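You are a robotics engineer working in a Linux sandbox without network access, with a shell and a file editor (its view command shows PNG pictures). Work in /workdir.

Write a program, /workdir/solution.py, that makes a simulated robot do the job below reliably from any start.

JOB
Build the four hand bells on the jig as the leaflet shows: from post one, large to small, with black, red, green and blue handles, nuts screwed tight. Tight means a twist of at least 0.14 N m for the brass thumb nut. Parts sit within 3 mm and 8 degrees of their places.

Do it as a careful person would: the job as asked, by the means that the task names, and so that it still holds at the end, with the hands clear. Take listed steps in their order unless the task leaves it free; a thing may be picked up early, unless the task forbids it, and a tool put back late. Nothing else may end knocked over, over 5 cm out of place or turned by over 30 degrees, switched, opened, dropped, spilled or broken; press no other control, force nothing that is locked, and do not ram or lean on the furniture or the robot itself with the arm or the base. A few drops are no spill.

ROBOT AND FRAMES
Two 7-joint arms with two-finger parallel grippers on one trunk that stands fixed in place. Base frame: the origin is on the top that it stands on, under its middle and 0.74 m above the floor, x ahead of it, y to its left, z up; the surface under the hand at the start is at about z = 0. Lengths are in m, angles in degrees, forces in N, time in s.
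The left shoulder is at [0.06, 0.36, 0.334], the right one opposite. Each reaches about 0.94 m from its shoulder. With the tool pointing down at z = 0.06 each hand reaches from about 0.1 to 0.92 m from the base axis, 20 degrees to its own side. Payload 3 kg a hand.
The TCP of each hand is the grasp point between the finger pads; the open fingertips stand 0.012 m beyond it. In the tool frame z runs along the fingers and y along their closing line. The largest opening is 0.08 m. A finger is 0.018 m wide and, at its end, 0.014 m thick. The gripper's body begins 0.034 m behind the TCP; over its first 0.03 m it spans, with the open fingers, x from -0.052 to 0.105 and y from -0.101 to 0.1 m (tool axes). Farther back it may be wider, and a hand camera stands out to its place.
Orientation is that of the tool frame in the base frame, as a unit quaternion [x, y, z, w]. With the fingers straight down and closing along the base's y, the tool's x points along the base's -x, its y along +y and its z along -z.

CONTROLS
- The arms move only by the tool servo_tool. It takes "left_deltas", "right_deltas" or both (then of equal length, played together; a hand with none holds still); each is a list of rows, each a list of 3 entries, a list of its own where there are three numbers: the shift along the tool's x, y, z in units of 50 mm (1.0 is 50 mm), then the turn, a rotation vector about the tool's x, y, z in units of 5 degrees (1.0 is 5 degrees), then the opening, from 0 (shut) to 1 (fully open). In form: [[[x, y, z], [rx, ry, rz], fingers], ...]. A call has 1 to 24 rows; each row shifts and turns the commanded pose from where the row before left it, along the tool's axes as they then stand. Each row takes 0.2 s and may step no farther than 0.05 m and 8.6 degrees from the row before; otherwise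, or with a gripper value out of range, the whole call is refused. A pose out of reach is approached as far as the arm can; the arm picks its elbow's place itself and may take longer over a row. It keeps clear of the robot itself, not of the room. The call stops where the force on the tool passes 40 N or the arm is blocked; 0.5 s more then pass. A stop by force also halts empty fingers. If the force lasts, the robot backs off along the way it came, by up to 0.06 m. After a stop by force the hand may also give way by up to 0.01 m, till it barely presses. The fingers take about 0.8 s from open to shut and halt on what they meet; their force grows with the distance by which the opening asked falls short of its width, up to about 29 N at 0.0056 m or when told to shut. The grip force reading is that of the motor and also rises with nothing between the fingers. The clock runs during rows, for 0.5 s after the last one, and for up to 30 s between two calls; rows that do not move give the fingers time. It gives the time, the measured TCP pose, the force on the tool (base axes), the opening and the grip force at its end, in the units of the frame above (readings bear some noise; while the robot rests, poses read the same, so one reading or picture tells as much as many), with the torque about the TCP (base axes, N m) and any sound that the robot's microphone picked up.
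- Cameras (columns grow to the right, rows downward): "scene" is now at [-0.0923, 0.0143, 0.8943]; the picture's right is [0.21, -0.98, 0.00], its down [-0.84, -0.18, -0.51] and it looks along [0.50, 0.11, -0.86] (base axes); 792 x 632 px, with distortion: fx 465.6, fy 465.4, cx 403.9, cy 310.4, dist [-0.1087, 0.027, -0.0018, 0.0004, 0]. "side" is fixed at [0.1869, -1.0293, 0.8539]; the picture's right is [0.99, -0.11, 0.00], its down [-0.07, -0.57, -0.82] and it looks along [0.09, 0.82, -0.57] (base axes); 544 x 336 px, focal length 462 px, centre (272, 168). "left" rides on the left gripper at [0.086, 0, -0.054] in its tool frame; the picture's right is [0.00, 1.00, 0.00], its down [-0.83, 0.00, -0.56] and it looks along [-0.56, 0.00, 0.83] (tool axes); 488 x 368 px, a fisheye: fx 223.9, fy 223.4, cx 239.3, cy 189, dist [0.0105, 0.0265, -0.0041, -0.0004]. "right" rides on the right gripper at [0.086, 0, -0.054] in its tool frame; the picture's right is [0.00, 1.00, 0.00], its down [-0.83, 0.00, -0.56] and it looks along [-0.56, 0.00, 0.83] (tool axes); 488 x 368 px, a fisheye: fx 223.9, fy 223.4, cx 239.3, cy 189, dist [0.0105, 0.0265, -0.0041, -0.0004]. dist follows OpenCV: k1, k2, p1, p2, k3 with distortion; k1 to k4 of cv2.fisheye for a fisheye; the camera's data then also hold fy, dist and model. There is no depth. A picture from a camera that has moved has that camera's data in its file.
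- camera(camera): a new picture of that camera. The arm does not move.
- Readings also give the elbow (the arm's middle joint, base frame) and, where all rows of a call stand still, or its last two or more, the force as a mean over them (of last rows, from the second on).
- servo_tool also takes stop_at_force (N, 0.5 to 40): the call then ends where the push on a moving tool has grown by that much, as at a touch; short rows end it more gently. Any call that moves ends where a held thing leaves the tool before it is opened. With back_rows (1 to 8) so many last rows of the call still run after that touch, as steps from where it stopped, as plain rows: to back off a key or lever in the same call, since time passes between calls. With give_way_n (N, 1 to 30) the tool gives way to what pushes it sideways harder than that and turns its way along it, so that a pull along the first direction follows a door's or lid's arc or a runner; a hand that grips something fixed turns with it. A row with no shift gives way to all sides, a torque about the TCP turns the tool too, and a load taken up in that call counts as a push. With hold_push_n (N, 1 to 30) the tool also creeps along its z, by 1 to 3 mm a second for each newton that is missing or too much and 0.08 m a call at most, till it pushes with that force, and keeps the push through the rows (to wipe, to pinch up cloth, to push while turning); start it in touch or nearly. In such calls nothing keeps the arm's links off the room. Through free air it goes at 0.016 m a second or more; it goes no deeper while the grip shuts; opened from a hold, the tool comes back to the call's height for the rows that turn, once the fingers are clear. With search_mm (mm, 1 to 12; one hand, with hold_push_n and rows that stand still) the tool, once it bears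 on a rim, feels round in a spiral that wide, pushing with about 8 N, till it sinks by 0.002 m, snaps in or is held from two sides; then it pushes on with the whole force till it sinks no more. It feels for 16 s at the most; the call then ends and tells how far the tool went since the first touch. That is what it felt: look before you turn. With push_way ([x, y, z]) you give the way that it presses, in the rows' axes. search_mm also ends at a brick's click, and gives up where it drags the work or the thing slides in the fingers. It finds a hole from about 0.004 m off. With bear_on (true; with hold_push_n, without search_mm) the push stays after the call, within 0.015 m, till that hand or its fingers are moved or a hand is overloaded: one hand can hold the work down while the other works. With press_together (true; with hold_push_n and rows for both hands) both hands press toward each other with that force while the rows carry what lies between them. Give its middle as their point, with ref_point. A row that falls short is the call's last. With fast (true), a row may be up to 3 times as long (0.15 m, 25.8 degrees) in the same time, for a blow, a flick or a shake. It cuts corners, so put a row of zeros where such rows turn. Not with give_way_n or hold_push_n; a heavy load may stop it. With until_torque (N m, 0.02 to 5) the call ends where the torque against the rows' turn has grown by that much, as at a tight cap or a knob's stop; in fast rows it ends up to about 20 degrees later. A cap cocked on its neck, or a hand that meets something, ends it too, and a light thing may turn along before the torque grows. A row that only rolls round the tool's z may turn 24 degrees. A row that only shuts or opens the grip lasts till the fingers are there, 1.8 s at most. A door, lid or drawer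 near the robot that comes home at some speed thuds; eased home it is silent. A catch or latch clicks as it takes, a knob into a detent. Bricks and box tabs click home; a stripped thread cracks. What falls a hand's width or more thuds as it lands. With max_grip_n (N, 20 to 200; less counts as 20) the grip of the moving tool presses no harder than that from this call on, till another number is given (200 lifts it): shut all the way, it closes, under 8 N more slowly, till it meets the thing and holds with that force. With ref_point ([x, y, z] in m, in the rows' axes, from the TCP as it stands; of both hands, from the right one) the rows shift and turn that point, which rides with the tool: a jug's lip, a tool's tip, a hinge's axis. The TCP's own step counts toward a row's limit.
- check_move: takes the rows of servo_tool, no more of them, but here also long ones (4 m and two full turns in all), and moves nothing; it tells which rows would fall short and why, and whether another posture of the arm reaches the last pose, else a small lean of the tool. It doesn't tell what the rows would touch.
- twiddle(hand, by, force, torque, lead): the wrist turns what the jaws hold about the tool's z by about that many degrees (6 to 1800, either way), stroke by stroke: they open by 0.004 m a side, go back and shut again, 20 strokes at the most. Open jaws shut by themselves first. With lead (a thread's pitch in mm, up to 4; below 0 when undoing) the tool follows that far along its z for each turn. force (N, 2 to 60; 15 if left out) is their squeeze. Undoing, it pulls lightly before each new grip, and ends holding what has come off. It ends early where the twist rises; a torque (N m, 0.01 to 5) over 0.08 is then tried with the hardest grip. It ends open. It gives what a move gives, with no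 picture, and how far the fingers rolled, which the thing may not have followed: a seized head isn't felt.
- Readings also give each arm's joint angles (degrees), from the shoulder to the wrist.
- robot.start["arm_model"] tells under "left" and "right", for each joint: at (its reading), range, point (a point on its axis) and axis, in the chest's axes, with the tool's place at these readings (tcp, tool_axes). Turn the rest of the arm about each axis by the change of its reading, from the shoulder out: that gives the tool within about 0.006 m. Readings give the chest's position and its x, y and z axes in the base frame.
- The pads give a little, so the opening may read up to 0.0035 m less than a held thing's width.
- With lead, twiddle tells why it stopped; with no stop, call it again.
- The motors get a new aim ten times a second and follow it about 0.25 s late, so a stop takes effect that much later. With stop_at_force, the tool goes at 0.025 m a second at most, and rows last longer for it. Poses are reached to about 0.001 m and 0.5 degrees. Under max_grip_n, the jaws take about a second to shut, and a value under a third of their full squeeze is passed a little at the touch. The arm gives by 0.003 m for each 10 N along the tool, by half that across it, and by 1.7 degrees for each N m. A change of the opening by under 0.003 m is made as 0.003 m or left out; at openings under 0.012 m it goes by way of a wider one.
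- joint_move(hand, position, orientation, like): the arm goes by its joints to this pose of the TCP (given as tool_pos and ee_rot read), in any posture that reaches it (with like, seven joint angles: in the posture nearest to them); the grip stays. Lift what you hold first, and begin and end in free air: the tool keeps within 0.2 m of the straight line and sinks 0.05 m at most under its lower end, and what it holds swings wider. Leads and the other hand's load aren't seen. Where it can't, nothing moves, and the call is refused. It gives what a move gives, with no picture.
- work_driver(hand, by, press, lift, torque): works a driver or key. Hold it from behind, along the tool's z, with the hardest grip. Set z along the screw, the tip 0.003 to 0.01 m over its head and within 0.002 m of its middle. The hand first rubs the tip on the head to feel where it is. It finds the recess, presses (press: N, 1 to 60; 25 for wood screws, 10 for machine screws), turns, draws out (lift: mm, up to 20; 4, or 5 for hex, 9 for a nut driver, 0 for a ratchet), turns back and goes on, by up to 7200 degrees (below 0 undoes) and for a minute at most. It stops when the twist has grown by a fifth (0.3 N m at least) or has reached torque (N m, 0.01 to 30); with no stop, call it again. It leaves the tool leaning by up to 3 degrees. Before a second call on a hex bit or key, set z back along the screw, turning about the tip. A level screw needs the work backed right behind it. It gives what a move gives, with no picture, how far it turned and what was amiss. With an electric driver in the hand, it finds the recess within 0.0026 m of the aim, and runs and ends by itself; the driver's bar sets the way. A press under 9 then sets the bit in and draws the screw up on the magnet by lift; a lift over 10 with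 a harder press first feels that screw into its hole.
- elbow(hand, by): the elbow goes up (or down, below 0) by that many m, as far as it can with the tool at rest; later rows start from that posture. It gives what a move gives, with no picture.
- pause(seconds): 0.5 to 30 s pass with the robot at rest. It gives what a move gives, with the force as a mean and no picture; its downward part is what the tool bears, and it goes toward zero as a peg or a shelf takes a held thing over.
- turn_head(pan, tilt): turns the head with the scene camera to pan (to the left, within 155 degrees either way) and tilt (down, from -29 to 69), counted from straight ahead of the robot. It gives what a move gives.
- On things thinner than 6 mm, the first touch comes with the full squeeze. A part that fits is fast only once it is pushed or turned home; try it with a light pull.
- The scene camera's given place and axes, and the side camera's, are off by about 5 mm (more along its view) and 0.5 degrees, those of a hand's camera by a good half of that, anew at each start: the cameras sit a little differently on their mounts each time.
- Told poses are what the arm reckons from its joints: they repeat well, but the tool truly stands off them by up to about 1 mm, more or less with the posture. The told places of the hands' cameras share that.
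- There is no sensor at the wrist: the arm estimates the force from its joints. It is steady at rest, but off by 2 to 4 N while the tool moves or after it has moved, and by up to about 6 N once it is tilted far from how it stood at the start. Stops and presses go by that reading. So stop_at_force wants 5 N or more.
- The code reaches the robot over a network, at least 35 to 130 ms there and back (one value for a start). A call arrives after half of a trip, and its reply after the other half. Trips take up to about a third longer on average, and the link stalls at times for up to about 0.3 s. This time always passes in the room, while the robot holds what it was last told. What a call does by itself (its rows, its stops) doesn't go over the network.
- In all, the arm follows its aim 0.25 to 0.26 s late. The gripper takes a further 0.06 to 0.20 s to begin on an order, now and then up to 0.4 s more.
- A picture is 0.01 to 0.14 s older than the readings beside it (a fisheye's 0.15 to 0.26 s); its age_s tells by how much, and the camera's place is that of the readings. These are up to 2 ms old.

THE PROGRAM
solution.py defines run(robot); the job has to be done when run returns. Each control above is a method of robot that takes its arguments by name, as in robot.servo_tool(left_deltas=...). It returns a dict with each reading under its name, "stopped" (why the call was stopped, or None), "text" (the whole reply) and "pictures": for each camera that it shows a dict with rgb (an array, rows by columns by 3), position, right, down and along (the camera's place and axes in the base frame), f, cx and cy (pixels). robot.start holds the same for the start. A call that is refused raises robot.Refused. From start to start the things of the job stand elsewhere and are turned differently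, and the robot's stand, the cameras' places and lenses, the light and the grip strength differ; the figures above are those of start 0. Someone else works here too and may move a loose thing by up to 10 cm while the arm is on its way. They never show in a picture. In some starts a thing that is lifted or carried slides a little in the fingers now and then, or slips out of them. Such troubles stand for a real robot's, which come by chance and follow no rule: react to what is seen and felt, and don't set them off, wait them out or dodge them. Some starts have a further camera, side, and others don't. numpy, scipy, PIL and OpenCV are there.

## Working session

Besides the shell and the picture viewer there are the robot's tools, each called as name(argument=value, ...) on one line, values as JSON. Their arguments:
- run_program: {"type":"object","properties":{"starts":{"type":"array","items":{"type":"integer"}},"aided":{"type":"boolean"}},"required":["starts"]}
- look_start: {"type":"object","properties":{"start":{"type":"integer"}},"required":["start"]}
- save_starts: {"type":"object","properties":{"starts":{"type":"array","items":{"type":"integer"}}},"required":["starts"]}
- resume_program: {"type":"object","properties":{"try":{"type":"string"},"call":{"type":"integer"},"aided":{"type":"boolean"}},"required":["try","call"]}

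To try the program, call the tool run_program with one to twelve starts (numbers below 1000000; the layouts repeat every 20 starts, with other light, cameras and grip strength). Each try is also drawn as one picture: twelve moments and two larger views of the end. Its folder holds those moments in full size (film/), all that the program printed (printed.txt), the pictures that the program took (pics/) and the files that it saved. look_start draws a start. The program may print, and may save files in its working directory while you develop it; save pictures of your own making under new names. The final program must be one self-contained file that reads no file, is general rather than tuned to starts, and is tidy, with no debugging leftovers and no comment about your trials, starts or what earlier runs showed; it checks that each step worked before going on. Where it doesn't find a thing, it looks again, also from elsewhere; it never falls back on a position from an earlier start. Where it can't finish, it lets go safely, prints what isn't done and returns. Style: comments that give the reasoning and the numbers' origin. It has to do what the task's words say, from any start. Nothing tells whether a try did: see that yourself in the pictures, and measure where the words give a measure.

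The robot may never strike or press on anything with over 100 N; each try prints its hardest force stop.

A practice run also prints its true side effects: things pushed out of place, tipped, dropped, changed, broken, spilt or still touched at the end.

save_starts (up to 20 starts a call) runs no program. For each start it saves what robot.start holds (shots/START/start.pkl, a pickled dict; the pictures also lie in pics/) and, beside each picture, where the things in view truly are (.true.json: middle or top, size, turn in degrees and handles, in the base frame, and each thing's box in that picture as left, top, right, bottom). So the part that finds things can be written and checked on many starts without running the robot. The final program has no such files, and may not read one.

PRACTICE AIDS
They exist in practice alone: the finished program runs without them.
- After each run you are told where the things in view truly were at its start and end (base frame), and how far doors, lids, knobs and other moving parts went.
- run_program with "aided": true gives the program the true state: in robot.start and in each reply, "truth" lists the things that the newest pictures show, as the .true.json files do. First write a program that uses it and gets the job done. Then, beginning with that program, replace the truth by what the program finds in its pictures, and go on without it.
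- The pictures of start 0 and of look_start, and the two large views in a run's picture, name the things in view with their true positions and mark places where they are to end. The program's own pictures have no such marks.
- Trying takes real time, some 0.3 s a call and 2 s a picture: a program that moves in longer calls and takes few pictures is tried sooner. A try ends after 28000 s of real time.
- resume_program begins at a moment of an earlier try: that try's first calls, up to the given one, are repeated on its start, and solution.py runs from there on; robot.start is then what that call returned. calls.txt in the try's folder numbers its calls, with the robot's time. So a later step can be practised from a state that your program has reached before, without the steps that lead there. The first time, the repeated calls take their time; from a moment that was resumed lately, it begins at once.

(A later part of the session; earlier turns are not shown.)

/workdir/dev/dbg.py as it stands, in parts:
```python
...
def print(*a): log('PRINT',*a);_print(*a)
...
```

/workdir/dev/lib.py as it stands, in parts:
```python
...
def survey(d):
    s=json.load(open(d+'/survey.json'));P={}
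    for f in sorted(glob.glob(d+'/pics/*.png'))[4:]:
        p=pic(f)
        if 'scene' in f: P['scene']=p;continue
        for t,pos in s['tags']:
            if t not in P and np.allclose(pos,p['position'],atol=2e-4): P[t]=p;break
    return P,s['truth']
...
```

```bash
tail -n 62 /workdir/solution.py; md5sum /workdir/solution.py; mkdir -p /workdir/dev/old/v11; cp /workdir/dev/p*.py /workdir/solution.py /workdir/dev/old/v11/
```

```text
            try:
                if self.held:
                    tries_left -= 1
                    if tries_left >= 0:
                        return self.put_on(index)
                    # It may not sit in the fingers as was thought, so it goes where it can be seen well.
                    (self.set_down if tries_left == -1 and shape is not ROD else self.put_back)()
                if doubtful and self.inspect(shape, index):
                    return
                tries_left, doubtful = 0, False
                self.fetch(shape, index)
                tries_left = 3
            except Trouble as trouble:
                self.recover(trouble)
                # A part that left the fingers over its post may have gone on it.
                doubtful |= any(apart(arm.point, self.axis_of(index)) < 0.08 for arm in self.arms.values())
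                searches += isinstance(trouble, Missing)
                if searches == 2:
                    break
        if self.held:
            self.put_back()

    def build(self):
        """Finds the fixtures, then follows the leaflet. A bell that lacks a part gets no further ones."""
        self.look_from_head()
        for colour in TRAYS:
            self.calibrate(colour)
        self.read_jig()
        for step, shapes in enumerate(LEAFLET):
            for index, shape in enumerate(shapes):
                if len(self.bells[index]) == step:
                    self.add(shape, index)
                if len(self.bells[index]) == len(LEAFLET):
                    self.screw_down(index)

    def leave(self):
        """Frees both hands and takes them away from the work."""
        self.recover()
        if self.held:
            self.put_back()
        for arm in self.arms.values():
            self.park(arm)

    def undone(self):
        """Yields what is still to do, in words."""
        for index, bell in enumerate(self.bells):
            lacking = [shapes[index].name for shapes in LEAFLET[len(bell):]]
            if lacking:
                yield f"bell {index + 1} lacks: {', '.join(lacking)}"
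            elif not self.tight[index]:
                yield f"the nut of bell {index + 1} is not tight"


def run(robot):
    builder = Builder(robot)
    for stage in (builder.build, builder.leave):
        try:
            stage()
        except (Trouble, robot.Refused) as trouble:
            print(f"Stopped: {trouble}")
    undone = list(builder.undone())
    print("Not done: " + "; ".join(undone) if undone else "All four bells are built and their nuts are tight.")
244f3dedf8b9df5a37a4fe9b1a00c336  /workdir/solution.py
```

run_program(starts=[101,106,111,117,125])

```text
start 101: the program ran to its end; ended at 2555 s after 1069 calls; force stops 0; side effects: none; picture: runs/047_start101/film.png
truly, at the start (base frame, m): hand bell jig middle [0.295, 0.19, 0.035], turned -90.0 degrees; clapper rod middle [0.412, 0.558, 0.078], turned -92.0 degrees; bell cup middle [0.322, 0.456, 0.031], turned 123.0 degrees; copper ferrule middle [0.321, -0.088, 0.011], turned -154.0 degrees; black bell handle middle [0.301, -0.249, 0.026], turned -109.0 degrees; clapper rod middle [0.41, 0.508, 0.078], turned -92.0 degrees; bell cup middle [0.241, 0.537, 0.029], turned 88.0 degrees; copper ferrule middle [0.319, -0.122, 0.011], turned -180.0 degrees; red bell handle middle [0.446, -0.105, 0.032], turned -32.0 degrees; clapper rod middle [0.408, 0.458, 0.078], turned -92.0 degrees; bell cup middle [0.31, 0.555, 0.027], turned 6.0 degrees; copper ferrule middle [0.206, -0.15, 0.005], turned 46.0 degrees; green bell handle middle [0.438, -0.248, 0.026], turned -168.0 degrees; clapper rod middle [0.406, 0.408, 0.078], turned -92.0 degrees; bell cup middle [0.237, 0.441, 0.025], turned 88.0 degrees; copper ferrule middle [0.417, 0.006, 0.005], turned 173.0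 degrees
truly, at the end (base frame, m): hand bell jig middle [0.295, 0.19, 0.035], turned -90.0 degrees; bell cup middle [0.295, 0.308, 0.05], turned 93.0 degrees; copper ferrule middle [0.295, 0.152, 0.08], turned 38.0 degrees; black bell handle middle [0.294, 0.307, 0.111], turned -67.0 degrees; bell cup middle [0.294, 0.229, 0.052], turned 44.0 degrees; copper ferrule middle [0.295, 0.229, 0.08], turned -91.0 degrees; red bell handle middle [0.294, 0.229, 0.111], turned -4.0 degrees; clapper rod middle [0.295, 0.229, 0.102], turned -95.0 degrees; bell cup middle [0.295, 0.151, 0.054], turned -45.0 degrees; copper ferrule middle [0.295, 0.073, 0.08], turned 63.0 degrees; green bell handle middle [0.295, 0.152, 0.111], turned 155.0 degrees; clapper rod middle [0.295, 0.307, 0.102], turned -4.0 degrees; bell cup middle [0.295, 0.073, 0.056], turned 60.0 degrees; copper ferrule middle [0.294, 0.307, 0.08], turned 56.0 degrees; blue bell handle middle [0.295, 0.072, 0.111], turned 36.0 degrees; brass thumb nut middle [0.295, 0.229, 0.149], turned -139.0 degrees
Setback: the fingers closed to 0.0 mm on the large cup
Setback: the left arm was stopped: stopped in row 5 (left hand): the held thing left the tool; the commanded pose is now the measured one
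Setback: the right arm was stopped: stopped in row 4 (right hand): the held thing left the tool; the commanded pose is now the measured one
All four bells are built and their nuts are tight.

start 106: the program ran to its end; ended at 2290 s after 940 calls; force stops 0; side effects: none; picture: runs/047_start106/film.png
truly, at the start (base frame, m): hand bell jig middle [0.247, 0.184, 0.035], turned -114.0 degrees; clapper rod middle [0.43, 0.57, 0.078], turned -90.0 degrees; bell cup middle [0.35, 0.447, 0.031], turned 90.0 degrees; copper ferrule middle [0.306, -0.055, 0.011], turned 18.0 degrees; black bell handle middle [0.377, -0.199, 0.032], turned -46.0 degrees; clapper rod middle [0.43, 0.52, 0.078], turned -90.0 degrees; bell cup middle [0.26, 0.543, 0.029], turned 90.0 degrees; copper ferrule middle [0.325, -0.096, 0.011], turned 90.0 degrees; red bell handle middle [0.4, -0.085, 0.032], turned -85.0 degrees; clapper rod middle [0.43, 0.47, 0.078], turned -90.0 degrees; bell cup middle [0.373, 0.547, 0.027], turned 110.0 degrees; copper ferrule middle [0.301, -0.135, 0.011], turned -144.0 degrees; green bell handle middle [0.426, 0.007, 0.026], turned 54.0 degrees; clapper rod middle [0.43, 0.42, 0.078], turned -90.0 degrees; bell cup middle [0.251, 0.473, 0.025], turned 9.0 degrees; copper ferrule middle [0.204, -0.023, 0.005], turned -53.0 degrees
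truly, at the end (base frame, m): hand bell jig middle [0.247, 0.184, 0.035], turned -114.0 degrees; clapper rod middle [0.2, 0.077, 0.102], turned -118.0 degrees; bell cup middle [0.293, 0.292, 0.05], turned 8.0 degrees; copper ferrule middle [0.232, 0.149, 0.08], turned 98.0 degrees; black bell handle middle [0.295, 0.292, 0.111], turned 70.0 degrees; clapper rod middle [0.231, 0.148, 0.102], turned -29.0 degrees; bell cup middle [0.263, 0.219, 0.052], turned -28.0 degrees; red bell handle middle [0.263, 0.221, 0.111], turned 25.0 degrees; clapper rod middle [0.263, 0.22, 0.102], turned -28.0 degrees; bell cup middle [0.231, 0.148, 0.054], turned -102.0 degrees; copper ferrule middle [0.262, 0.22, 0.08], turned -29.0 degrees; green bell handle middle [0.231, 0.149, 0.111], turned 80.0 degrees; clapper rod middle [0.294, 0.291, 0.102], turned -29.0 degrees; bell cup middle [0.2, 0.077, 0.056], turned -74.0 degrees; copper ferrule middle [0.201, 0.077, 0.08], turned -152.0 degrees; blue bell handle middle [0.201, 0.077, 0.111], turned 18.0 degrees
All four bells are built and their nuts are tight.

start 111: the program ran to its end; ended at 3292 s after 1528 calls; force stops 0; side effects: none; picture: runs/047_start111/film.png
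truly, at the start (base frame, m): hand bell jig middle [0.295, 0.19, 0.035], turned -90.0 degrees; clapper rod middle [0.408, 0.601, 0.078], turned -79.0 degrees; bell cup middle [0.329, 0.47, 0.031], turned -113.0 degrees; copper ferrule middle [0.294, -0.051, 0.011], turned -85.0 degrees; black bell handle middle [0.39, -0.163, 0.032], turned -28.0 degrees; clapper rod middle [0.417, 0.552, 0.078], turned -79.0 degrees; bell cup middle [0.242, 0.564, 0.029], turned 73.0 degrees; copper ferrule middle [0.224, 0.041, 0.005], turned 154.0 degrees; red bell handle middle [0.395, -0.044, 0.032], turned 90.0 degrees; clapper rod middle [0.426, 0.503, 0.078], turned -79.0 degrees; bell cup middle [0.35, 0.583, 0.027], turned -132.0 degrees; copper ferrule middle [0.407, 0.008, 0.005], turned 32.0 degrees; green bell handle middle [0.395, -0.2, 0.032], turned 90.0 degrees; clapper rod middle [0.436, 0.454, 0.078], turned -79.0 degrees; bell cup middle [0.235, 0.46, 0.025], turned -121.0 degrees; copper ferrule middle [0.205, -0.113, 0.005], turned 34.0 degrees
truly, at the end (base frame, m): hand bell jig middle [0.295, 0.19, 0.035], turned -90.0 degrees; clapper rod middle [0.295, 0.073, 0.102], turned -95.0 degrees; bell cup middle [0.295, 0.307, 0.05], turned -140.0 degrees; copper ferrule middle [0.295, 0.151, 0.08], turned -93.0 degrees; black bell handle middle [0.295, 0.308, 0.111], turned 39.0 degrees; clapper rod middle [0.295, 0.151, 0.102], turned -95.0 degrees; bell cup middle [0.295, 0.229, 0.052], turned -26.0 degrees; copper ferrule middle [0.294, 0.308, 0.08], turned -16.0 degrees; red bell handle middle [0.295, 0.228, 0.111], turned 178.0 degrees; clapper rod middle [0.295, 0.229, 0.102], turned -3.0 degrees; bell cup middle [0.295, 0.151, 0.054], turned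 175.0 degrees; green bell handle middle [0.296, 0.152, 0.111], turned -144.0 degrees; clapper rod middle [0.295, 0.307, 0.102], turned -5.0 degrees; bell cup middle [0.295, 0.073, 0.056], turned -153.0 degrees; copper ferrule middle [0.295, 0.228, 0.08], turned -125.0 degrees; blue bell handle middle [0.295, 0.074, 0.111], turned 130.0 degrees
Setback: the blue handle does not show on post 4
Setback: the hand met something on its way down to the blue handle
Setback: the hand met something on its way down to the blue handle
Setback: the right arm was stopped: stopped (right hand): the held thing left the tool; the commanded pose is now the measured one
Setback: the left arm was stopped: stopped in row 4 (left hand): the held thing left the tool; the commanded pose is now the measured one
All four bells are built and their nuts are tight.

start 117: the program ran to its end; ended at 2275 s after 933 calls; force stops 0; side effects: none; picture: runs/047_start117/film.png
truly, at the start (base frame, m): hand bell jig middle [0.331, 0.193, 0.035], turned 90.0 degrees; clapper rod middle [0.43, 0.57, 0.078], turned -90.0 degrees; bell cup middle [0.35, 0.447, 0.031], turned 90.0 degrees; copper ferrule middle [0.346, -0.093, 0.011], turned 85.0 degrees; black bell handle middle [0.383, -0.143, 0.032], turned 26.0 degrees; clapper rod middle [0.43, 0.52, 0.078], turned -90.0 degrees; bell cup middle [0.26, 0.543, 0.029], turned 90.0 degrees; copper ferrule middle [0.272, -0.023, 0.011], turned -47.0 degrees; red bell handle middle [0.411, -0.05, 0.032], turned -42.0 degrees; clapper rod middle [0.43, 0.47, 0.078], turned -90.0 degrees; bell cup middle [0.35, 0.543, 0.027], turned 90.0 degrees; copper ferrule middle [0.411, 0.006, 0.005], turned -110.0 degrees; green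 bell handle middle [0.326, -0.143, 0.032], turned 91.0 degrees; clapper rod middle [0.43, 0.42, 0.078], turned -90.0 degrees; bell cup middle [0.279, 0.473, 0.025], turned -171.0 degrees; copper ferrule middle [0.445, -0.23, 0.005], turned 0.0 degrees
truly, at the end (base frame, m): hand bell jig middle [0.331, 0.193, 0.035], turned 90.0 degrees; clapper rod middle [0.332, 0.31, 0.102], turned -94.0 degrees; bell cup middle [0.331, 0.076, 0.051], turned 21.0 degrees; copper ferrule middle [0.331, 0.155, 0.08], turned 171.0 degrees; black bell handle middle [0.33, 0.077, 0.111], turned 131.0 degrees; clapper rod middle [0.331, 0.232, 0.102], turned -5.0 degrees; bell cup middle [0.331, 0.155, 0.052], turned 16.0 degrees; red bell handle middle [0.331, 0.154, 0.111], turned 21.0 degrees; clapper rod middle [0.331, 0.154, 0.102], turned -95.0 degrees; bell cup middle [0.331, 0.231, 0.054], turned -66.0 degrees; copper ferrule middle [0.331, 0.232, 0.08], turned -117.0 degrees; green bell handle middle [0.331, 0.233, 0.111], turned 6.0 degrees; clapper rod middle [0.33, 0.076, 0.102], turned -5.0 degrees; bell cup middle [0.331, 0.311, 0.056], turned -171.0 degrees; copper ferrule middle [0.331, 0.31, 0.08], turned -39.0 degrees; blue bell handle middle [0.331, 0.31, 0.111], turned 48.0 degrees
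Setback: the right arm was stopped: stopped (right hand): the held thing left the tool; the commanded pose is now the measured one
Setback: the fingers closed to 0.0 mm on the nut
All four bells are built and their nuts are tight.

start 125: the program ran to its end; ended at 2489 s after 1069 calls; force stops 0; side effects: none; picture: runs/047_start125/film.png
truly, at the start (base frame, m): hand bell jig middle [0.295, 0.19, 0.035], turned -90.0 degrees; clapper rod middle [0.426, 0.579, 0.078], turned -88.0 degrees; bell cup middle [0.351, 0.453, 0.031], turned 92.0 degrees; copper ferrule middle [0.328, -0.057, 0.011], turned 126.0 degrees; black bell handle middle [0.395, -0.148, 0.032], turned 90.0 degrees; clapper rod middle [0.428, 0.529, 0.078], turned -88.0 degrees; bell cup middle [0.257, 0.545, 0.029], turned 92.0 degrees; copper ferrule middle [0.325, -0.096, 0.011], turned 90.0 degrees; red bell handle middle [0.421, -0.201, 0.032], turned 95.0 degrees; clapper rod middle [0.43, 0.479, 0.078], turned -88.0 degrees; bell cup middle [0.36, 0.545, 0.027], turned 108.0 degrees; copper ferrule middle [0.356, -0.144, 0.011], turned 111.0 degrees; green bell handle middle [0.207, -0.247, 0.026], turned -80.0 degrees; clapper rod middle [0.432, 0.429, 0.078], turned -88.0 degrees; bell cup middle [0.25, 0.42, 0.025], turned 125.0 degrees; copper ferrule middle [0.28, -0.153, 0.011], turned 37.0 degrees
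truly, at the end (base frame, m): hand bell jig middle [0.295, 0.19, 0.035], turned -90.0 degrees; clapper rod middle [0.295, 0.073, 0.102], turned -95.0 degrees; bell cup middle [0.295, 0.308, 0.05], turned 171.0 degrees; copper ferrule middle [0.296, 0.073, 0.08], turned 64.0 degrees; black bell handle middle [0.296, 0.307, 0.111], turned -167.0 degrees; clapper rod middle [0.295, 0.151, 0.102], turned -5.0 degrees; bell cup middle [0.296, 0.229, 0.052], turned 45.0 degrees; copper ferrule middle [0.295, 0.151, 0.08], turned 171.0 degrees; red bell handle middle [0.294, 0.229, 0.111], turned 129.0 degrees; clapper rod middle [0.295, 0.229, 0.102], turned -4.0 degrees; bell cup middle [0.295, 0.152, 0.054], turned 41.0 degrees; copper ferrule middle [0.295, 0.229, 0.08], turned 52.0 degrees; green bell handle middle [0.295, 0.151, 0.111], turned 140.0 degrees; clapper rod middle [0.295, 0.307, 0.102], turned -5.0 degrees; bell cup middle [0.295, 0.073, 0.056], turned 46.0 degrees; copper ferrule middle [0.295, 0.307, 0.08], turned 47.0 degrees
Setback: the right arm was stopped: stopped (right hand): the held thing left the tool; the commanded pose is now the measured one
Setback: the hand met something on its way down to the nut
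Setback: the hand met something on its way down to the nut
All four bells are built and their nuts are tight.
```

View /workdir/runs/047_start111/film.png

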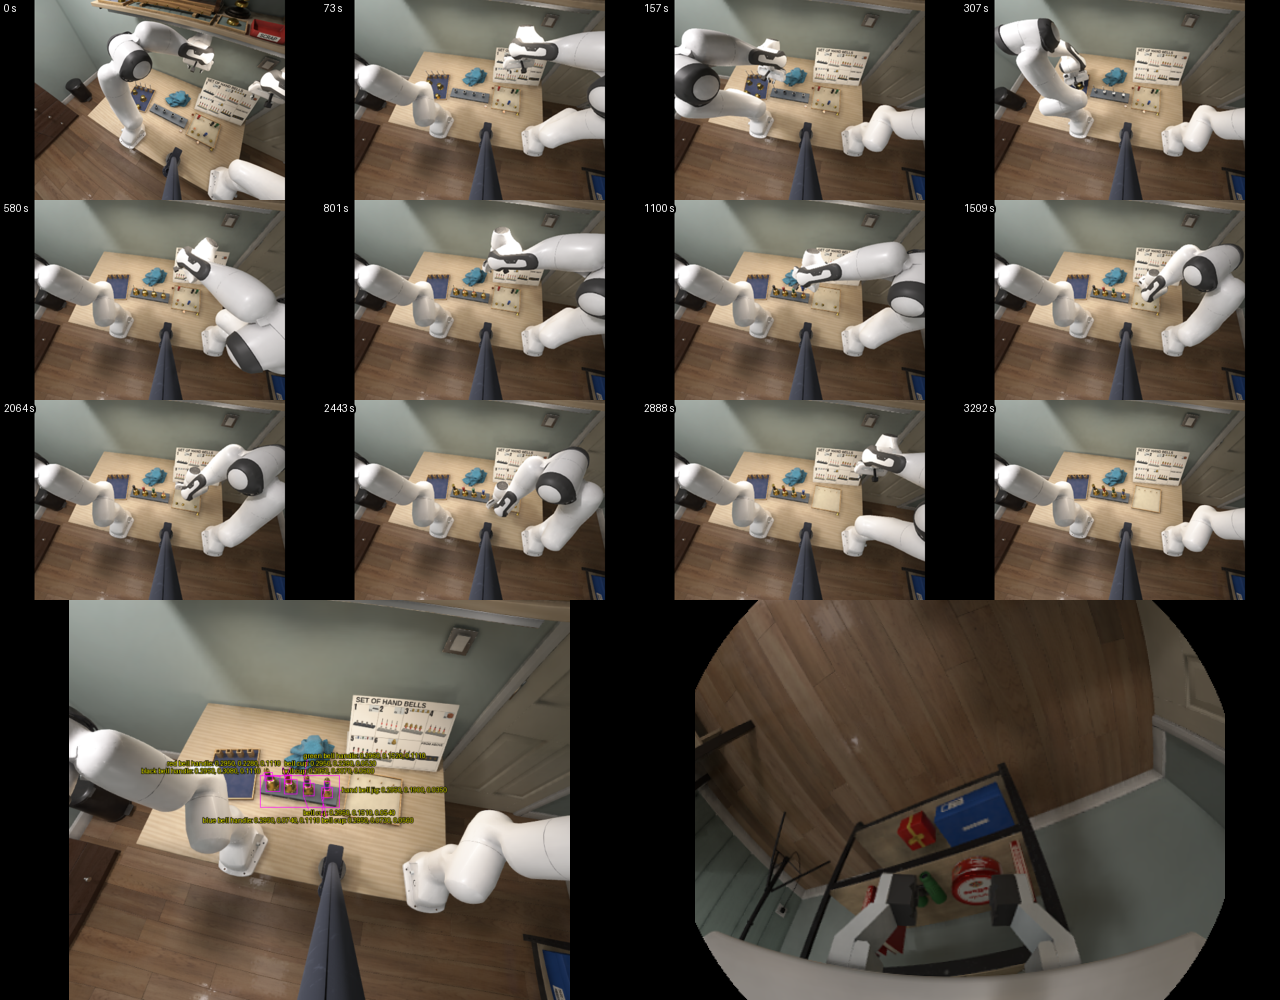

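```bash
cd /workdir/runs; md5sum ../solution.py; ls 047_start111 047_start111/film; for d in 047_*; do echo == $d; grep -c twiddle $d/calls.txt; grep twiddle $d/calls.txt | head -3 | cut -c1-260; done
```

```text
244f3dedf8b9df5a37a4fe9b1a00c336  ../solution.py
047_start111:
calls.txt
film
film.png
pics
printed.txt
solution.py

047_start111/film:
00_0s.png
01_73s.png
02_157s.png
03_307s.png
04_580s.png
05_801s.png
06_1100s.png
07_1509s.png
08_2064s.png
09_2443s.png
10_2888s.png
11_3292s.png
== 047_start101
12
786 1421.8 s twiddle
787 1483.6 s twiddle
788 1545.5 s twiddle
== 047_start106
12
639 1133.6 s twiddle
640 1194.3 s twiddle
641 1241.0 s twiddle
== 047_start111
12
1281 2317.8 s twiddle
1282 2377.5 s twiddle
1283 2414.0 s twiddle
== 047_start117
12
620 1106.5 s twiddle
621 1166.8 s twiddle
622 1202.3 s twiddle
== 047_start125
12
622 1041.0 s twiddle
623 1100.5 s twiddle
624 1145.7 s twiddle
```

```bash
cd /workdir/runs; cat > /workdir/dev/endsheet.py <<'P'
import sys,glob,cv2,numpy as np
rows=[]
for d in sys.argv[1:]:
    pics=sorted(glob.glob(d+'/pics/*.png'),key=lambda p:int(p.split('/')[-1].split('_')[0]))
    last=cv2.imread(pics[-1]); 
    end=cv2.imread(sorted(glob.glob(d+'/film/*.png'))[-1])
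    h,w=end.shape[:2]
    crop=end[int(.27*h):int(.52*h),int(.25*w):int(.72*w)]
    crop=cv2.resize(crop,(int(crop.shape[1]*300/crop.shape[0]),300),interpolation=cv2.INTER_CUBIC)
    last=cv2.resize(last,(398,300))
    row=np.hstack([last,crop]); cv2.putText(row,d,(5,18),0,0.6,(0,255,255),2)
    rows.append(row); print(d,pics[-1],end.shape)
cv2.imwrite('/workdir/dev/a.png',np.vstack(rows))
P
python /workdir/dev/endsheet.py 047_*; for d in 047_*; do echo $d; grep twiddle $d/calls.txt | awk '{printf "%s ", $1} END {print ""}'; tail -n 1 $d/calls.txt; done
```

```text
047_start101 047_start101/pics/1125_right.png (400, 640, 3)
047_start106 047_start106/pics/994_right.png (400, 640, 3)
047_start111 047_start111/pics/1592_right.png (400, 640, 3)
047_start117 047_start117/pics/987_right.png (400, 640, 3)
047_start125 047_start125/pics/1125_right.png (400, 640, 3)
047_start101
786 787 788 910 911 912 983 984 985 1058 1059 1060 
1069 2554.7 s servo_tool
047_start106
639 640 641 734 735 736 806 807 808 929 930 931 
940 2290.4 s servo_tool
047_start111
1281 1282 1283 1326 1327 1328 1365 1366 1367 1517 1518 1519 
1528 3291.7 s servo_tool
047_start117
620 621 622 669 670 671 814 815 816 921 922 923 
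933 2274.6 s servo_tool
047_start125
622 623 624 714 715 716 840 841 842 1058 1059 1060 
1069 2489.0 s servo_tool
```

View /workdir/dev/a.png

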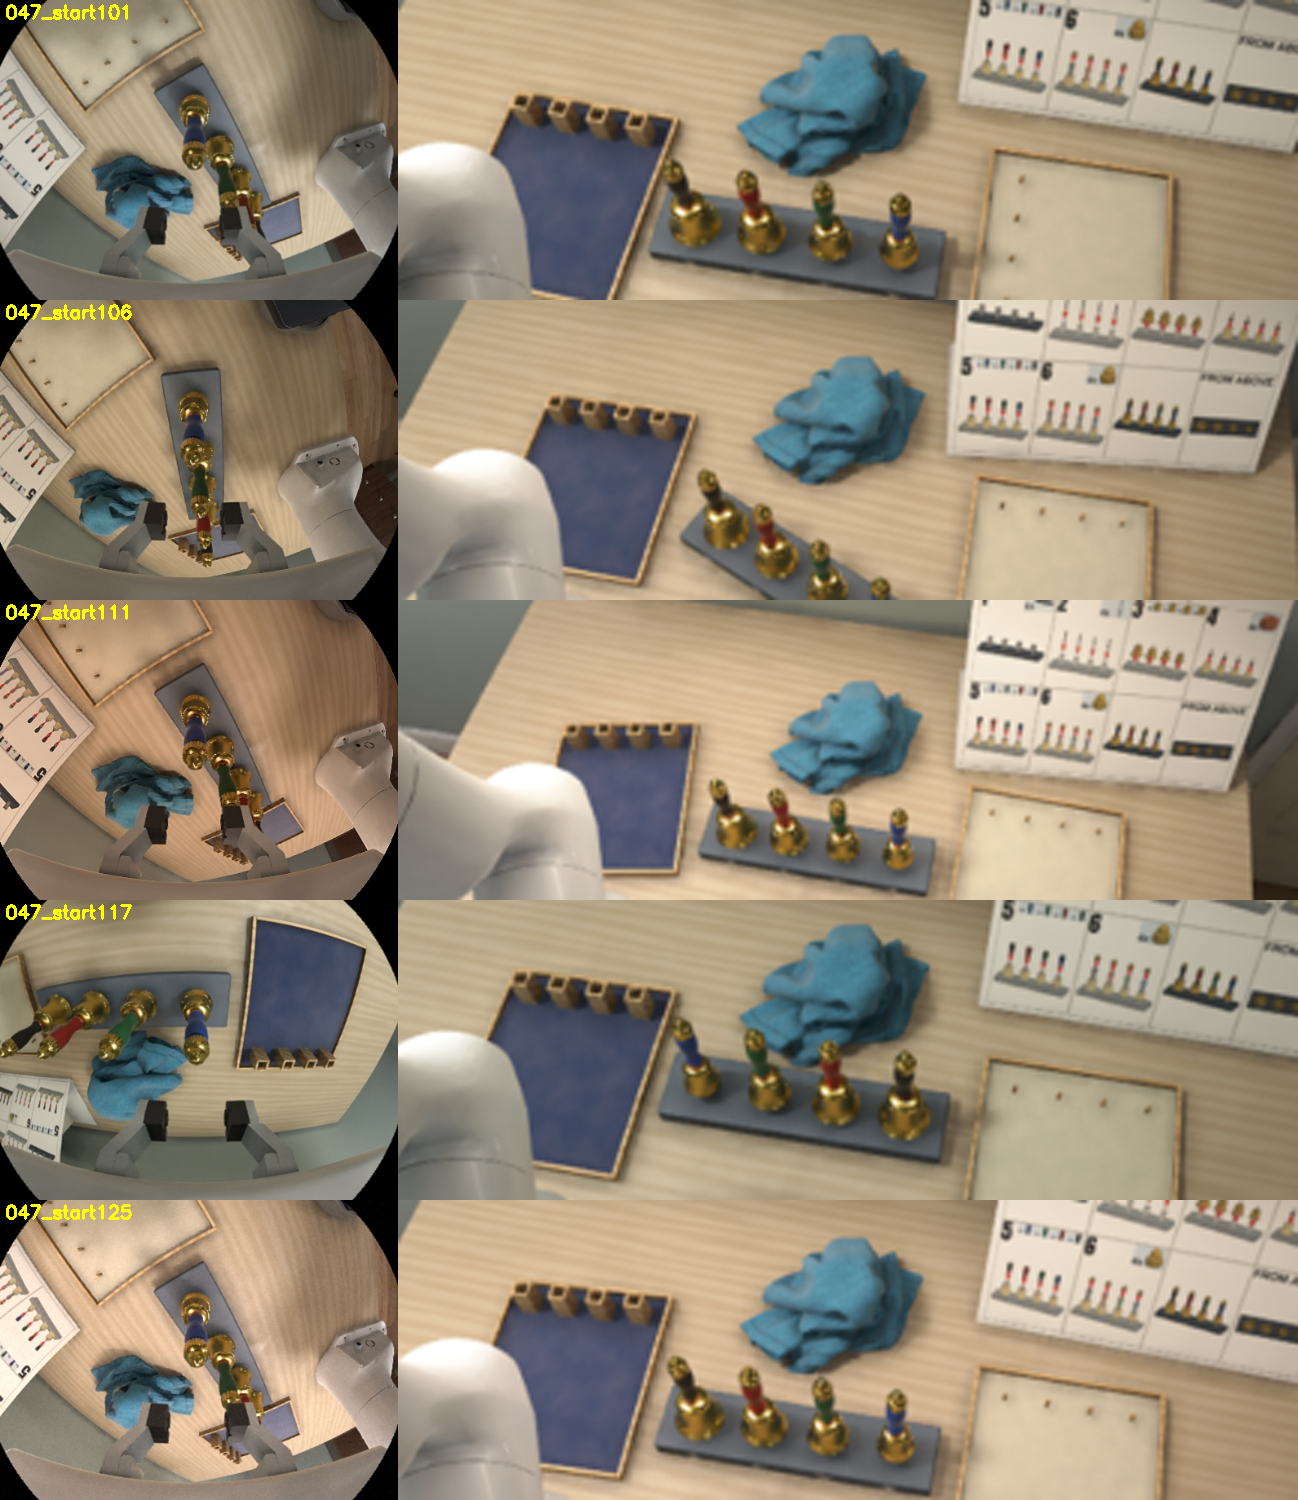

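run_program(starts=[109,110,115,118,119])

```text
start 109: the program ran to its end; ended at 2170 s after 953 calls; force stops 0; side effects: none; picture: runs/048_start109/film.png
truly, at the start (base frame, m): hand bell jig middle [0.295, 0.19, 0.035], turned -90.0 degrees; clapper rod middle [0.431, 0.562, 0.078], turned -91.0 degrees; bell cup middle [0.359, 0.467, 0.031], turned -54.0 degrees; copper ferrule middle [0.36, -0.093, 0.011], turned 179.0 degrees; black bell handle middle [0.371, -0.145, 0.032], turned 103.0 degrees; clapper rod middle [0.43, 0.512, 0.078], turned -91.0 degrees; bell cup middle [0.241, 0.561, 0.029], turned -32.0 degrees; copper ferrule middle [0.323, -0.037, 0.011], turned 165.0 degrees; red bell handle middle [0.43, 0.006, 0.026], turned -171.0 degrees; clapper rod middle [0.429, 0.462, 0.078], turned -91.0 degrees; bell cup middle [0.328, 0.566, 0.027], turned 4.0 degrees; copper ferrule middle [0.325, -0.148, 0.011], turned 90.0 degrees; green bell handle middle [0.366, -0.199, 0.032], turned -135.0 degrees; clapper rod middle [0.429, 0.412, 0.078], turned -91.0 degrees; bell cup middle [0.259, 0.441, 0.025], turned 89.0 degrees; copper ferrule middle [0.244, -0.149, 0.011], turned -109.0 degrees
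truly, at the end (base frame, m): hand bell jig middle [0.295, 0.19, 0.035], turned -90.0 degrees; clapper rod middle [0.295, 0.073, 0.102], turned -95.0 degrees; bell cup middle [0.295, 0.307, 0.05], turned -138.0 degrees; copper ferrule middle [0.295, 0.23, 0.08], turned 131.0 degrees; black bell handle middle [0.294, 0.307, 0.111], turned 16.0 degrees; clapper rod middle [0.295, 0.151, 0.102], turned -94.0 degrees; bell cup middle [0.295, 0.228, 0.052], turned -125.0 degrees; copper ferrule middle [0.294, 0.307, 0.08], turned 75.0 degrees; red bell handle middle [0.294, 0.229, 0.111], turned 19.0 degrees; clapper rod middle [0.295, 0.229, 0.102], turned -4.0 degrees; bell cup middle [0.296, 0.151, 0.054], turned -167.0 degrees; copper ferrule middle [0.295, 0.073, 0.08], turned 19.0 degrees; green bell handle middle [0.294, 0.15, 0.111], turned 98.0 degrees; clapper rod middle [0.295, 0.307, 0.102], turned -5.0 degrees; bell cup middle [0.295, 0.073, 0.056], turned -103.0 degrees; copper ferrule middle [0.296, 0.151, 0.08], turned 173.0 degrees
Setback: the right arm was stopped: stopped in row 4 (right hand): the held thing left the tool; the commanded pose is now the measured one
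Setback: the right arm was stopped: stopped (right hand): the held thing left the tool; the commanded pose is now the measured one
All four bells are built and their nuts are tight.

start 110: the program ran to its end; ended at 3121 s after 1501 calls; force stops 0; side effects: none; picture: runs/048_start110/film.png
truly, at the start (base frame, m): hand bell jig middle [0.225, 0.089, 0.035], turned -64.0 degrees; clapper rod middle [0.43, 0.47, 0.078], turned -90.0 degrees; bell cup middle [0.343, 0.373, 0.031], turned -163.0 degrees; copper ferrule middle [0.312, -0.127, 0.011], turned 39.0 degrees; black bell handle middle [0.235, -0.202, 0.032], turned -95.0 degrees; clapper rod middle [0.43, 0.42, 0.078], turned -90.0 degrees; bell cup middle [0.253, 0.415, 0.029], turned -14.0 degrees; copper ferrule middle [0.325, -0.196, 0.011], turned 90.0 degrees; red bell handle middle [0.395, -0.144, 0.032], turned 90.0 degrees; clapper rod middle [0.43, 0.37, 0.078], turned -90.0 degrees; bell cup middle [0.348, 0.463, 0.027], turned -114.0 degrees; copper ferrule middle [0.337, -0.281, 0.011], turned -14.0 degrees; green bell handle middle [0.382, -0.294, 0.032], turned 164.0 degrees; clapper rod middle [0.43, 0.32, 0.078], turned -90.0 degrees; bell cup middle [0.26, 0.347, 0.025], turned 90.0 degrees; copper ferrule middle [0.295, -0.289, 0.011], turned 160.0 degrees
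truly, at the end (base frame, m): hand bell jig middle [0.225, 0.089, 0.035], turned -64.0 degrees; clapper rod middle [0.276, -0.016, 0.102], turned -64.0 degrees; bell cup middle [0.174, 0.193, 0.05], turned -136.0 degrees; copper ferrule middle [0.276, -0.016, 0.08], turned -46.0 degrees; black bell handle middle [0.172, 0.194, 0.111], turned 42.0 degrees; clapper rod middle [0.242, 0.053, 0.104], turned -153.0 degrees; bell cup middle [0.208, 0.125, 0.052], turned -34.0 degrees; copper ferrule middle [0.173, 0.193, 0.08], turned -8.0 degrees; red bell handle middle [0.207, 0.124, 0.111], turned 139.0 degrees; clapper rod middle [0.208, 0.124, 0.102], turned -67.0 degrees; bell cup middle [0.244, 0.055, 0.053], turned -178.0 degrees; copper ferrule middle [0.243, 0.053, 0.079], turned -67.0 degrees; green bell handle middle [0.242, 0.053, 0.11], turned 96.0 degrees; clapper rod middle [0.173, 0.194, 0.102], turned -69.0 degrees; bell cup middle [0.276, -0.016, 0.057], turned 39.0 degrees; copper ferrule middle [0.209, 0.124, 0.08], turned -131.0 degrees
Setback: the green handle does not go in place
Setback: the green handle does not go in place
Setback: the nut does not show on post 3
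Setback: the nut does not go in place
Setback: no nut is to be seen within reach
Setback: no nut is to be seen within reach
Not done: bell 4 lacks: nut

start 115: the program ran to its end; ended at 3193 s after 1448 calls; force stops 0; side effects: none; picture: runs/048_start115/film.png
truly, at the start (base frame, m): hand bell jig middle [0.248, 0.097, 0.035], turned 106.0 degrees; clapper rod middle [0.439, 0.471, 0.078], turned -101.0 degrees; bell cup middle [0.347, 0.344, 0.031], turned 126.0 degrees; copper ferrule middle [0.288, -0.137, 0.011], turned -99.0 degrees; black bell handle middle [0.39, -0.155, 0.032], turned -129.0 degrees; clapper rod middle [0.43, 0.422, 0.078], turned -101.0 degrees; bell cup middle [0.267, 0.478, 0.029], turned 79.0 degrees; copper ferrule middle [0.295, -0.19, 0.011], turned 101.0 degrees; red bell handle middle [0.403, -0.094, 0.026], turned 1.0 degrees; clapper rod middle [0.42, 0.373, 0.078], turned -101.0 degrees; bell cup middle [0.356, 0.461, 0.027], turned 79.0 degrees; copper ferrule middle [0.204, -0.129, 0.005], turned -172.0 degrees; green bell handle middle [0.369, -0.325, 0.032], turned 40.0 degrees; clapper rod middle [0.41, 0.324, 0.078], turned -101.0 degrees; bell cup middle [0.257, 0.367, 0.025], turned -1.0 degrees; copper ferrule middle [0.289, -0.308, 0.011], turned -38.0 degrees
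truly, at the end (base frame, m): hand bell jig middle [0.248, 0.097, 0.035], turned 106.0 degrees; bell cup middle [0.279, -0.016, 0.05], turned -14.0 degrees; copper ferrule middle [0.237, 0.134, 0.08], turned -147.0 degrees; black bell handle middle [0.279, -0.017, 0.111], turned -112.0 degrees; clapper rod middle [0.238, 0.135, 0.102], turned -79.0 degrees; bell cup middle [0.258, 0.059, 0.052], turned 63.0 degrees; copper ferrule middle [0.218, 0.21, 0.08], turned 128.0 degrees; red bell handle middle [0.259, 0.06, 0.111], turned -22.0 degrees; clapper rod middle [0.258, 0.06, 0.102], turned 11.0 degrees; bell cup middle [0.238, 0.134, 0.054], turned 2.0 degrees; copper ferrule middle [0.259, 0.059, 0.08], turned 36.0 degrees; green bell handle middle [0.238, 0.136, 0.111], turned 96.0 degrees; clapper rod middle [0.279, -0.016, 0.102], turned 11.0 degrees; bell cup middle [0.217, 0.209, 0.056], turned 105.0 degrees; copper ferrule middle [0.278, -0.016, 0.08], turned 98.0 degrees; blue bell handle middle [0.217, 0.211, 0.111], turned -137.0 degrees
Setback: the right arm was stopped: stopped in row 5 (right hand): the held thing left the tool; the commanded pose is now the measured one
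Setback: the left arm was stopped: stopped in row 4 (left hand): the held thing left the tool; the commanded pose is now the measured one
Setback: the left arm was stopped: stopped in row 5 (left hand): the held thing left the tool; the commanded pose is now the measured one
Setback: the hand met something on its way down to the nut
Setback: the hand met something on its way down to the nut
Setback: the hand met something on its way down to the nut
Setback: the left arm was stopped: stopped in row 4 (left hand): the held thing left the tool; the commanded pose is now the measured one
Setback: the right arm was stopped: stopped in row 4 (right hand): the held thing left the tool; the commanded pose is now the measured one
All four bells are built and their nuts are tight.

start 118: the program ran to its end; ended at 2108 s after 898 calls; force stops 1, the hardest at 40 N; side effects: none; picture: runs/048_start118/film.png
truly, at the start (base frame, m): hand bell jig middle [0.26, 0.201, 0.035], turned 85.0 degrees; clapper rod middle [0.43, 0.57, 0.078], turned -90.0 degrees; bell cup middle [0.35, 0.447, 0.031], turned 90.0 degrees; copper ferrule middle [0.351, -0.034, 0.011], turned -141.0 degrees; black bell handle middle [0.307, -0.117, 0.032], turned 85.0 degrees; clapper rod middle [0.43, 0.52, 0.078], turned -90.0 degrees; bell cup middle [0.26, 0.543, 0.029], turned 90.0 degrees; copper ferrule middle [0.345, -0.081, 0.011], turned 19.0 degrees; red bell handle middle [0.257, -0.249, 0.026], turned -84.0 degrees; clapper rod middle [0.43, 0.47, 0.078], turned -90.0 degrees; bell cup middle [0.332, 0.576, 0.027], turned 90.0 degrees; copper ferrule middle [0.363, -0.154, 0.011], turned -177.0 degrees; green bell handle middle [0.377, -0.186, 0.032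], turned 174.0 degrees; clapper rod middle [0.43, 0.42, 0.078], turned -90.0 degrees; bell cup middle [0.247, 0.442, 0.025], turned -27.0 degrees; copper ferrule middle [0.399, -0.225, 0.011], turned 175.0 degrees
truly, at the end (base frame, m): hand bell jig middle [0.26, 0.201, 0.035], turned 85.0 degrees; clapper rod middle [0.27, 0.318, 0.102], turned -100.0 degrees; bell cup middle [0.25, 0.084, 0.05], turned 38.0 degrees; copper ferrule middle [0.251, 0.085, 0.08], turned -83.0 degrees; black bell handle middle [0.251, 0.085, 0.111], turned 75.0 degrees; clapper rod middle [0.263, 0.24, 0.102], turned -9.0 degrees; bell cup middle [0.258, 0.162, 0.052], turned -24.0 degrees; copper ferrule middle [0.257, 0.162, 0.08], turned -28.0 degrees; red bell handle middle [0.256, 0.161, 0.111], turned 97.0 degrees; clapper rod middle [0.257, 0.162, 0.102], turned -9.0 degrees; bell cup middle [0.263, 0.24, 0.054], turned -69.0 degrees; copper ferrule middle [0.263, 0.24, 0.08], turned 102.0 degrees; green bell handle middle [0.264, 0.24, 0.111], turned -80.0 degrees; clapper rod middle [0.25, 0.084, 0.102], turned 171.0 degrees; bell cup middle [0.27, 0.318, 0.056], turned -45.0 degrees; copper ferrule middle [0.27, 0.318, 0.08], turned -127.0 degrees
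Setback: the nut on post 3 did not get tight: the force on the tool passed its limit at 40 N (the readings are from after the stop); the commanded pose is now the measured one
All four bells are built and their nuts are tight.

start 119: the program ran to its end; ended at 2217 s after 899 calls; force stops 0; side effects: none; picture: runs/048_start119/film.png
truly, at the start (base frame, m): hand bell jig middle [0.295, 0.19, 0.035], turned -90.0 degrees; clapper rod middle [0.416, 0.586, 0.078], turned -86.0 degrees; bell cup middle [0.331, 0.431, 0.031], turned 154.0 degrees; copper ferrule middle [0.325, -0.044, 0.011], turned 90.0 degrees; black bell handle middle [0.358, -0.119, 0.032], turned 178.0 degrees; clapper rod middle [0.419, 0.536, 0.078], turned -86.0 degrees; bell cup middle [0.248, 0.549, 0.029], turned 94.0 degrees; copper ferrule middle [0.298, -0.086, 0.011], turned -49.0 degrees; red bell handle middle [0.419, -0.143, 0.032], turned 140.0 degrees; clapper rod middle [0.422, 0.486, 0.078], turned -86.0 degrees; bell cup middle [0.356, 0.547, 0.027], turned -118.0 degrees; copper ferrule middle [0.448, -0.076, 0.005], turned 146.0 degrees; green bell handle middle [0.395, -0.25, 0.026], turned 159.0 degrees; clapper rod middle [0.425, 0.436, 0.078], turned -86.0 degrees; bell cup middle [0.239, 0.43, 0.025], turned 5.0 degrees; copper ferrule middle [0.382, -0.2, 0.011], turned 92.0 degrees
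truly, at the end (base frame, m): hand bell jig middle [0.295, 0.19, 0.035], turned -90.0 degrees; clapper rod middle [0.295, 0.073, 0.102], turned -95.0 degrees; bell cup middle [0.294, 0.307, 0.05], turned 112.0 degrees; copper ferrule middle [0.295, 0.306, 0.08], turned -19.0 degrees; black bell handle middle [0.294, 0.307, 0.111], turned -50.0 degrees; clapper rod middle [0.295, 0.151, 0.102], turned -95.0 degrees; bell cup middle [0.294, 0.229, 0.052], turned 50.0 degrees; copper ferrule middle [0.296, 0.151, 0.08], turned -50.0 degrees; red bell handle middle [0.295, 0.228, 0.111], turned 74.0 degrees; clapper rod middle [0.295, 0.229, 0.102], turned -2.0 degrees; bell cup middle [0.294, 0.151, 0.054], turned -167.0 degrees; copper ferrule middle [0.295, 0.229, 0.08], turned 14.0 degrees; green bell handle middle [0.296, 0.15, 0.111], turned 25.0 degrees; clapper rod middle [0.295, 0.307, 0.102], turned -5.0 degrees; bell cup middle [0.295, 0.073, 0.056], turned -62.0 degrees; copper ferrule middle [0.296, 0.073, 0.08], turned 136.0 degrees
All four bells are built and their nuts are tight.
```

```bash
cd /workdir/runs; sed -i 's/int(.27\*h):int(.52\*h)/int(.27*h):int(.62*h)/' /workdir/dev/endsheet.py; python /workdir/dev/endsheet.py 048_*; for d in 048_*; do echo $d; grep twiddle $d/calls.txt | awk '{printf "%s(%s) ", $1,$2} END {print ""}'; done; cat /workdir/dev/show.py; cat /workdir/dev/rep.py; cat /workdir/dev/mkres.py; cat /workdir/dev/dbg.py
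```

```text
048_start109 048_start109/pics/1007_right.png (400, 640, 3)
048_start110 048_start110/pics/1574_left.png (400, 640, 3)
048_start115 048_start115/pics/1510_right.png (400, 640, 3)
048_start118 048_start118/pics/949_right.png (400, 640, 3)
048_start119 048_start119/pics/954_right.png (400, 640, 3)
048_start109
640(1056.7) 641(1118.2) 642(1155.1) 681(1274.2) 682(1335.2) 683(1371.6) 773(1600.8) 774(1660.6) 775(1697.0) 942(2055.6) 943(2118.3) 944(2154.7) 
048_start110
800(1363.0) 801(1423.0) 802(1470.1) 944(1823.0) 945(1884.0) 946(1952.9) 1164(2393.0) 1165(2452.6) 1166(2513.9) 1167(2583.3) 
048_start115
706(1190.3) 707(1250.9) 708(1287.2) 849(1621.6) 850(1682.1) 851(1727.4) 964(2016.2) 965(2076.2) 966(2120.3) 1437(3071.0) 1438(3133.7) 1439(3178.3) 
048_start118
632(1047.1) 633(1109.4) 634(1146.8) 674(1268.2) 675(1330.0) 676(1375.9) 748(1572.7) 749(1634.0) 750(1651.3) 759(1690.7) 885(1989.3) 886(2043.8) 887(2088.4) 
048_start119
628(1127.2) 629(1187.1) 630(1224.6) 724(1468.8) 725(1529.1) 726(1570.8) 796(1768.9) 797(1829.3) 798(1873.7) 888(2095.6) 889(2156.6) 890(2202.0) 
import sys,glob
from lib import *
def pics(d): return sorted(glob.glob(f'/workdir/runs/{d}/pics/*.png'),key=lambda f:(int(f.split('/')[-1].split('_')[0]),f))
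def nth(d,n):
    P=[f for f in pics(d) if not f.split('/')[-1].startswith('000_')]
    return P[n-1]
def mounts(d):
    l=[l for l in open(f'/workdir/runs/{d}/log.txt') if ' mounts ' in l][-1]
    return {k:np.array(v) for k,v in json.loads(l.split('mounts ')[1]).items()}
def view(d,n):
    f=nth(d,n);side=f[:-4].split('_')[-1]
    return View(pic(f),mounts(d).get(side,np.zeros(6)))
def crop(v,c,r=70,k=3,outline=None):
    im=cv2.resize(bgr(v.rgb),None,fx=k,fy=k,interpolation=cv2.INTER_CUBIC)
    if outline is not None:
        for u in v.pixels(outline[0]): cv2.circle(im,tuple(((u+.5)*k-.5).round().astype(int)),1,(0,0,255),-1)
    u=(v.pixels(np.array(c,float))*k).astype(int);im=cv2.copyMakeBorder(im,r*k,r*k,r*k,r*k,0)
    return im[u[1]:u[1]+2*r*k,u[0]:u[0]+2*r*k]
if __name__=='__main__':
    ims=[]
    for n in sys.argv[2:]:
        im=cv2.imread(nth(sys.argv[1],int(n)));cv2.putText(im,n,(5,20),0,0.7,(0,255,255),2);ims.append(im)
    sheet(ims,'a.png',3,488)
from aims import *
import pickle
class FakeRobot:
    class Refused(Exception): pass
    def __init__(s): s.start=pickle.load(open(glob.glob('/workdir/shots/*/start.pkl')[0],'rb'))
ALLSH={s.name:s for s in [ROD,*CUPS,FERRULE,*HANDLES,NUT]}
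def parse_parts(txt):
    out=[]
    for m in re.finditer(r'([a-z][a-z ]*?)@\((.*?)\)(?:ax(-?\d+)/(\d+))?',txt):
        sh=ALLSH[m[1].strip()]
        ax=UP if m[3] is None else math.sin(math.radians(int(m[4])))*heading(int(m[3]))+math.cos(math.radians(int(m[4])))*UP
        out.append(Part(FALLEN_ROD if sh is ROD and m[3] else sh,vec(m[2]),ax))
    return out
def replay(d,call):
    """the bench as the log knew it at a call"""
    b=Builder(FakeRobot())
    v=view(d,1);mid=np.array([0.35,0.1,0])
    b.jig=find_frame(v,'jig',JIG_SIZE,PLATE_TOP,mid,0.6)
    b.trays={c:find_frame(v,c,s,TRAY_FLOOR,mid,0.6) for c,(s,_) in TRAYS.items()}
    b.clutter=find_clutter(v,[b.jig,*b.trays.values()])
    for s,m in mounts(d).items(): b.arms[s].mount=m
    for l in open(f'/workdir/runs/{d}/log.txt'):
        if int(l.split()[0][1:])>call: break
        if m:=re.match(r'c\d+ p\d+ jig \((.*?)\) (-?[\d.]+)',l): b.jig=Frame(vec(m[1]),float(m[2]),*JIG_SIZE)
        if m:=re.match(r'c\d+ p\d+ stock \((.*?)\) (-?[\d.]+)(.*)',l):
            c=min(b.trays,key=lambda c:apart(b.trays[c].centre,vec(m[1])))
            b.trays[c]=Frame(vec(m[1]),float(m[2]),*TRAYS[c][0]);b.loose[c]=parse_parts(m[3])
        if m:=re.match(r'c\d+ p\d+ recognise (.*)',l):
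            p=parse_parts(m[1])[1]
            for i in range(4):
                if apart(p.base,post_top(b.jig,i))<0.012 and p.base[2]>0.02 and len(b.bells[i])<5 and p.shape is LEAFLET[len(b.bells[i])][i]: b.bells[i].append(p)
    return b
"""usage: mkres.py run call [ntight] -> builds solution.py to go on from there"""
from rep import *
import sys,subprocess
d,call=sys.argv[1],int(sys.argv[2])
b=replay(d,call)
fr=lambda f:[f.centre.round(5).tolist(),float(f.yaw),f.length,f.width]
nt=sum(1 for l in open(f'/workdir/runs/{d}/log.txt') if 'STOP twiddle' in l and int(l.split()[0][1:])<=call)
am=b.robot.start['arm_model']
S=dict(jig=fr(b.jig),trays={c:fr(t) for c,t in b.trays.items()},clutter=b.clutter.round(4).tolist(),bells=[[(p.shape.name,p.base.round(5).tolist()) for p in bell] for bell in b.bells],
  tight=[i<nt for i in range(4)],mounts={s:a.mount.tolist() for s,a in b.arms.items()},arm_model=am)
open('state.py','w').write('_STATE='+repr(S)+'\n')
subprocess.run(['./mk.sh','dbg.py','state.py','res.py',*sys.argv[3:]])
sys.stdout.write(f"{[len(x) for x in b.bells]} {S['tight']}\n")
# ---- development only
import json as _json
_LOG=[]
def _f(x):
    if isinstance(x,Part): return f"{x.shape.name}@{_f(x.base)}"+("" if x.axis[2]>0.999 else f"ax{bearing(x.axis):.0f}/{math.degrees(math.acos(x.axis[2])):.0f}")
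    if isinstance(x,Grip): return f"<{x.side[0]} {_f(x.point)} y{x.yaw:.0f} p{x.pitch:.0f} o{(x.opening-x.width)*1e3:.0f} m{x.merit:.0f}>"
    if isinstance(x,np.ndarray): return "("+",".join(f"{v*1e3:.1f}" for v in x.ravel())+")"
    if isinstance(x,(float,np.floating)): return f"{x:.4f}"
    return str(x)
_N=[0,0];_CAP=[1900]
def log(*a):
    with open('log.txt','a') as f: f.write(f"c{_N[0]} p{_N[1]} "+" ".join(_f(x) for x in a)+"\n")
class _Spy:
    def __init__(s,r): s.r=r;s.start=r.start;s.Refused=r.Refused
    def __getattr__(s,n):
        def f(**k):
            if _N[0]>_CAP[0]: raise SystemExit('call cap')
            try: out=getattr(s.r,n)(**k);_N[0]+=1
            except s.Refused as e: log('REFUSED',n,np.array(k.get('position',[0.])),str(e)[:90]);raise
            if n=='camera':_N[1]+=1
            hp=out.get('hardest press of base, trunk or arm so far')
            if hp and hp!=_LOG[-1:] and [hp]!=_LOG[-1:]: _LOG.append(hp);log('HARD',n,hp,k.get('position'));_print('HARD PRESS',hp)
            if out.get('stopped'): log('STOP',n,out['stopped'][:110].replace('the force on the tool changed by as much as was asked; the commanded pose now','touch')[:70])
            if 'sound' in out.get('text','').lower() or 'heard' in out.get('text','').lower(): log('SOUND',[l for l in out['text'].split('\n') if 'sound' in l.lower() or 'heard' in l.lower()])
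            if n=='camera' and out.get('truth'):
                with open('truth.jsonl','a') as g: g.write(_json.dumps([_N[1],out['truth']])+'\n')
            return out
        return f
_print=print
def print(*a): log('PRINT',*a);_print(*a)
_cal=Bench.calibrate
def _cal2(self,c):
    _cal(self,c);log('mounts',_json.dumps({s:a.mount.tolist() for s,a in self.arms.items()}))
Bench.calibrate=_cal2
_st=Bench.stock
def _st2(self,c,*a):
    _st(self,c,*a);log('stock',self.trays[c].centre,round(self.trays[c].yaw,1),*self.loose[c])
Bench.stock=_st2
_rj=Bench.read_jig
def _rj2(self):
    _rj(self);log('jig',self.jig.centre,self.jig.yaw)
Bench.read_jig=_rj2
_run=run
def run(robot):
    t=time.process_time()
    try:_run(_Spy(robot))
    except SystemExit: _print('CALL CAP')
    finally: log('cpu',time.process_time()-t)
```

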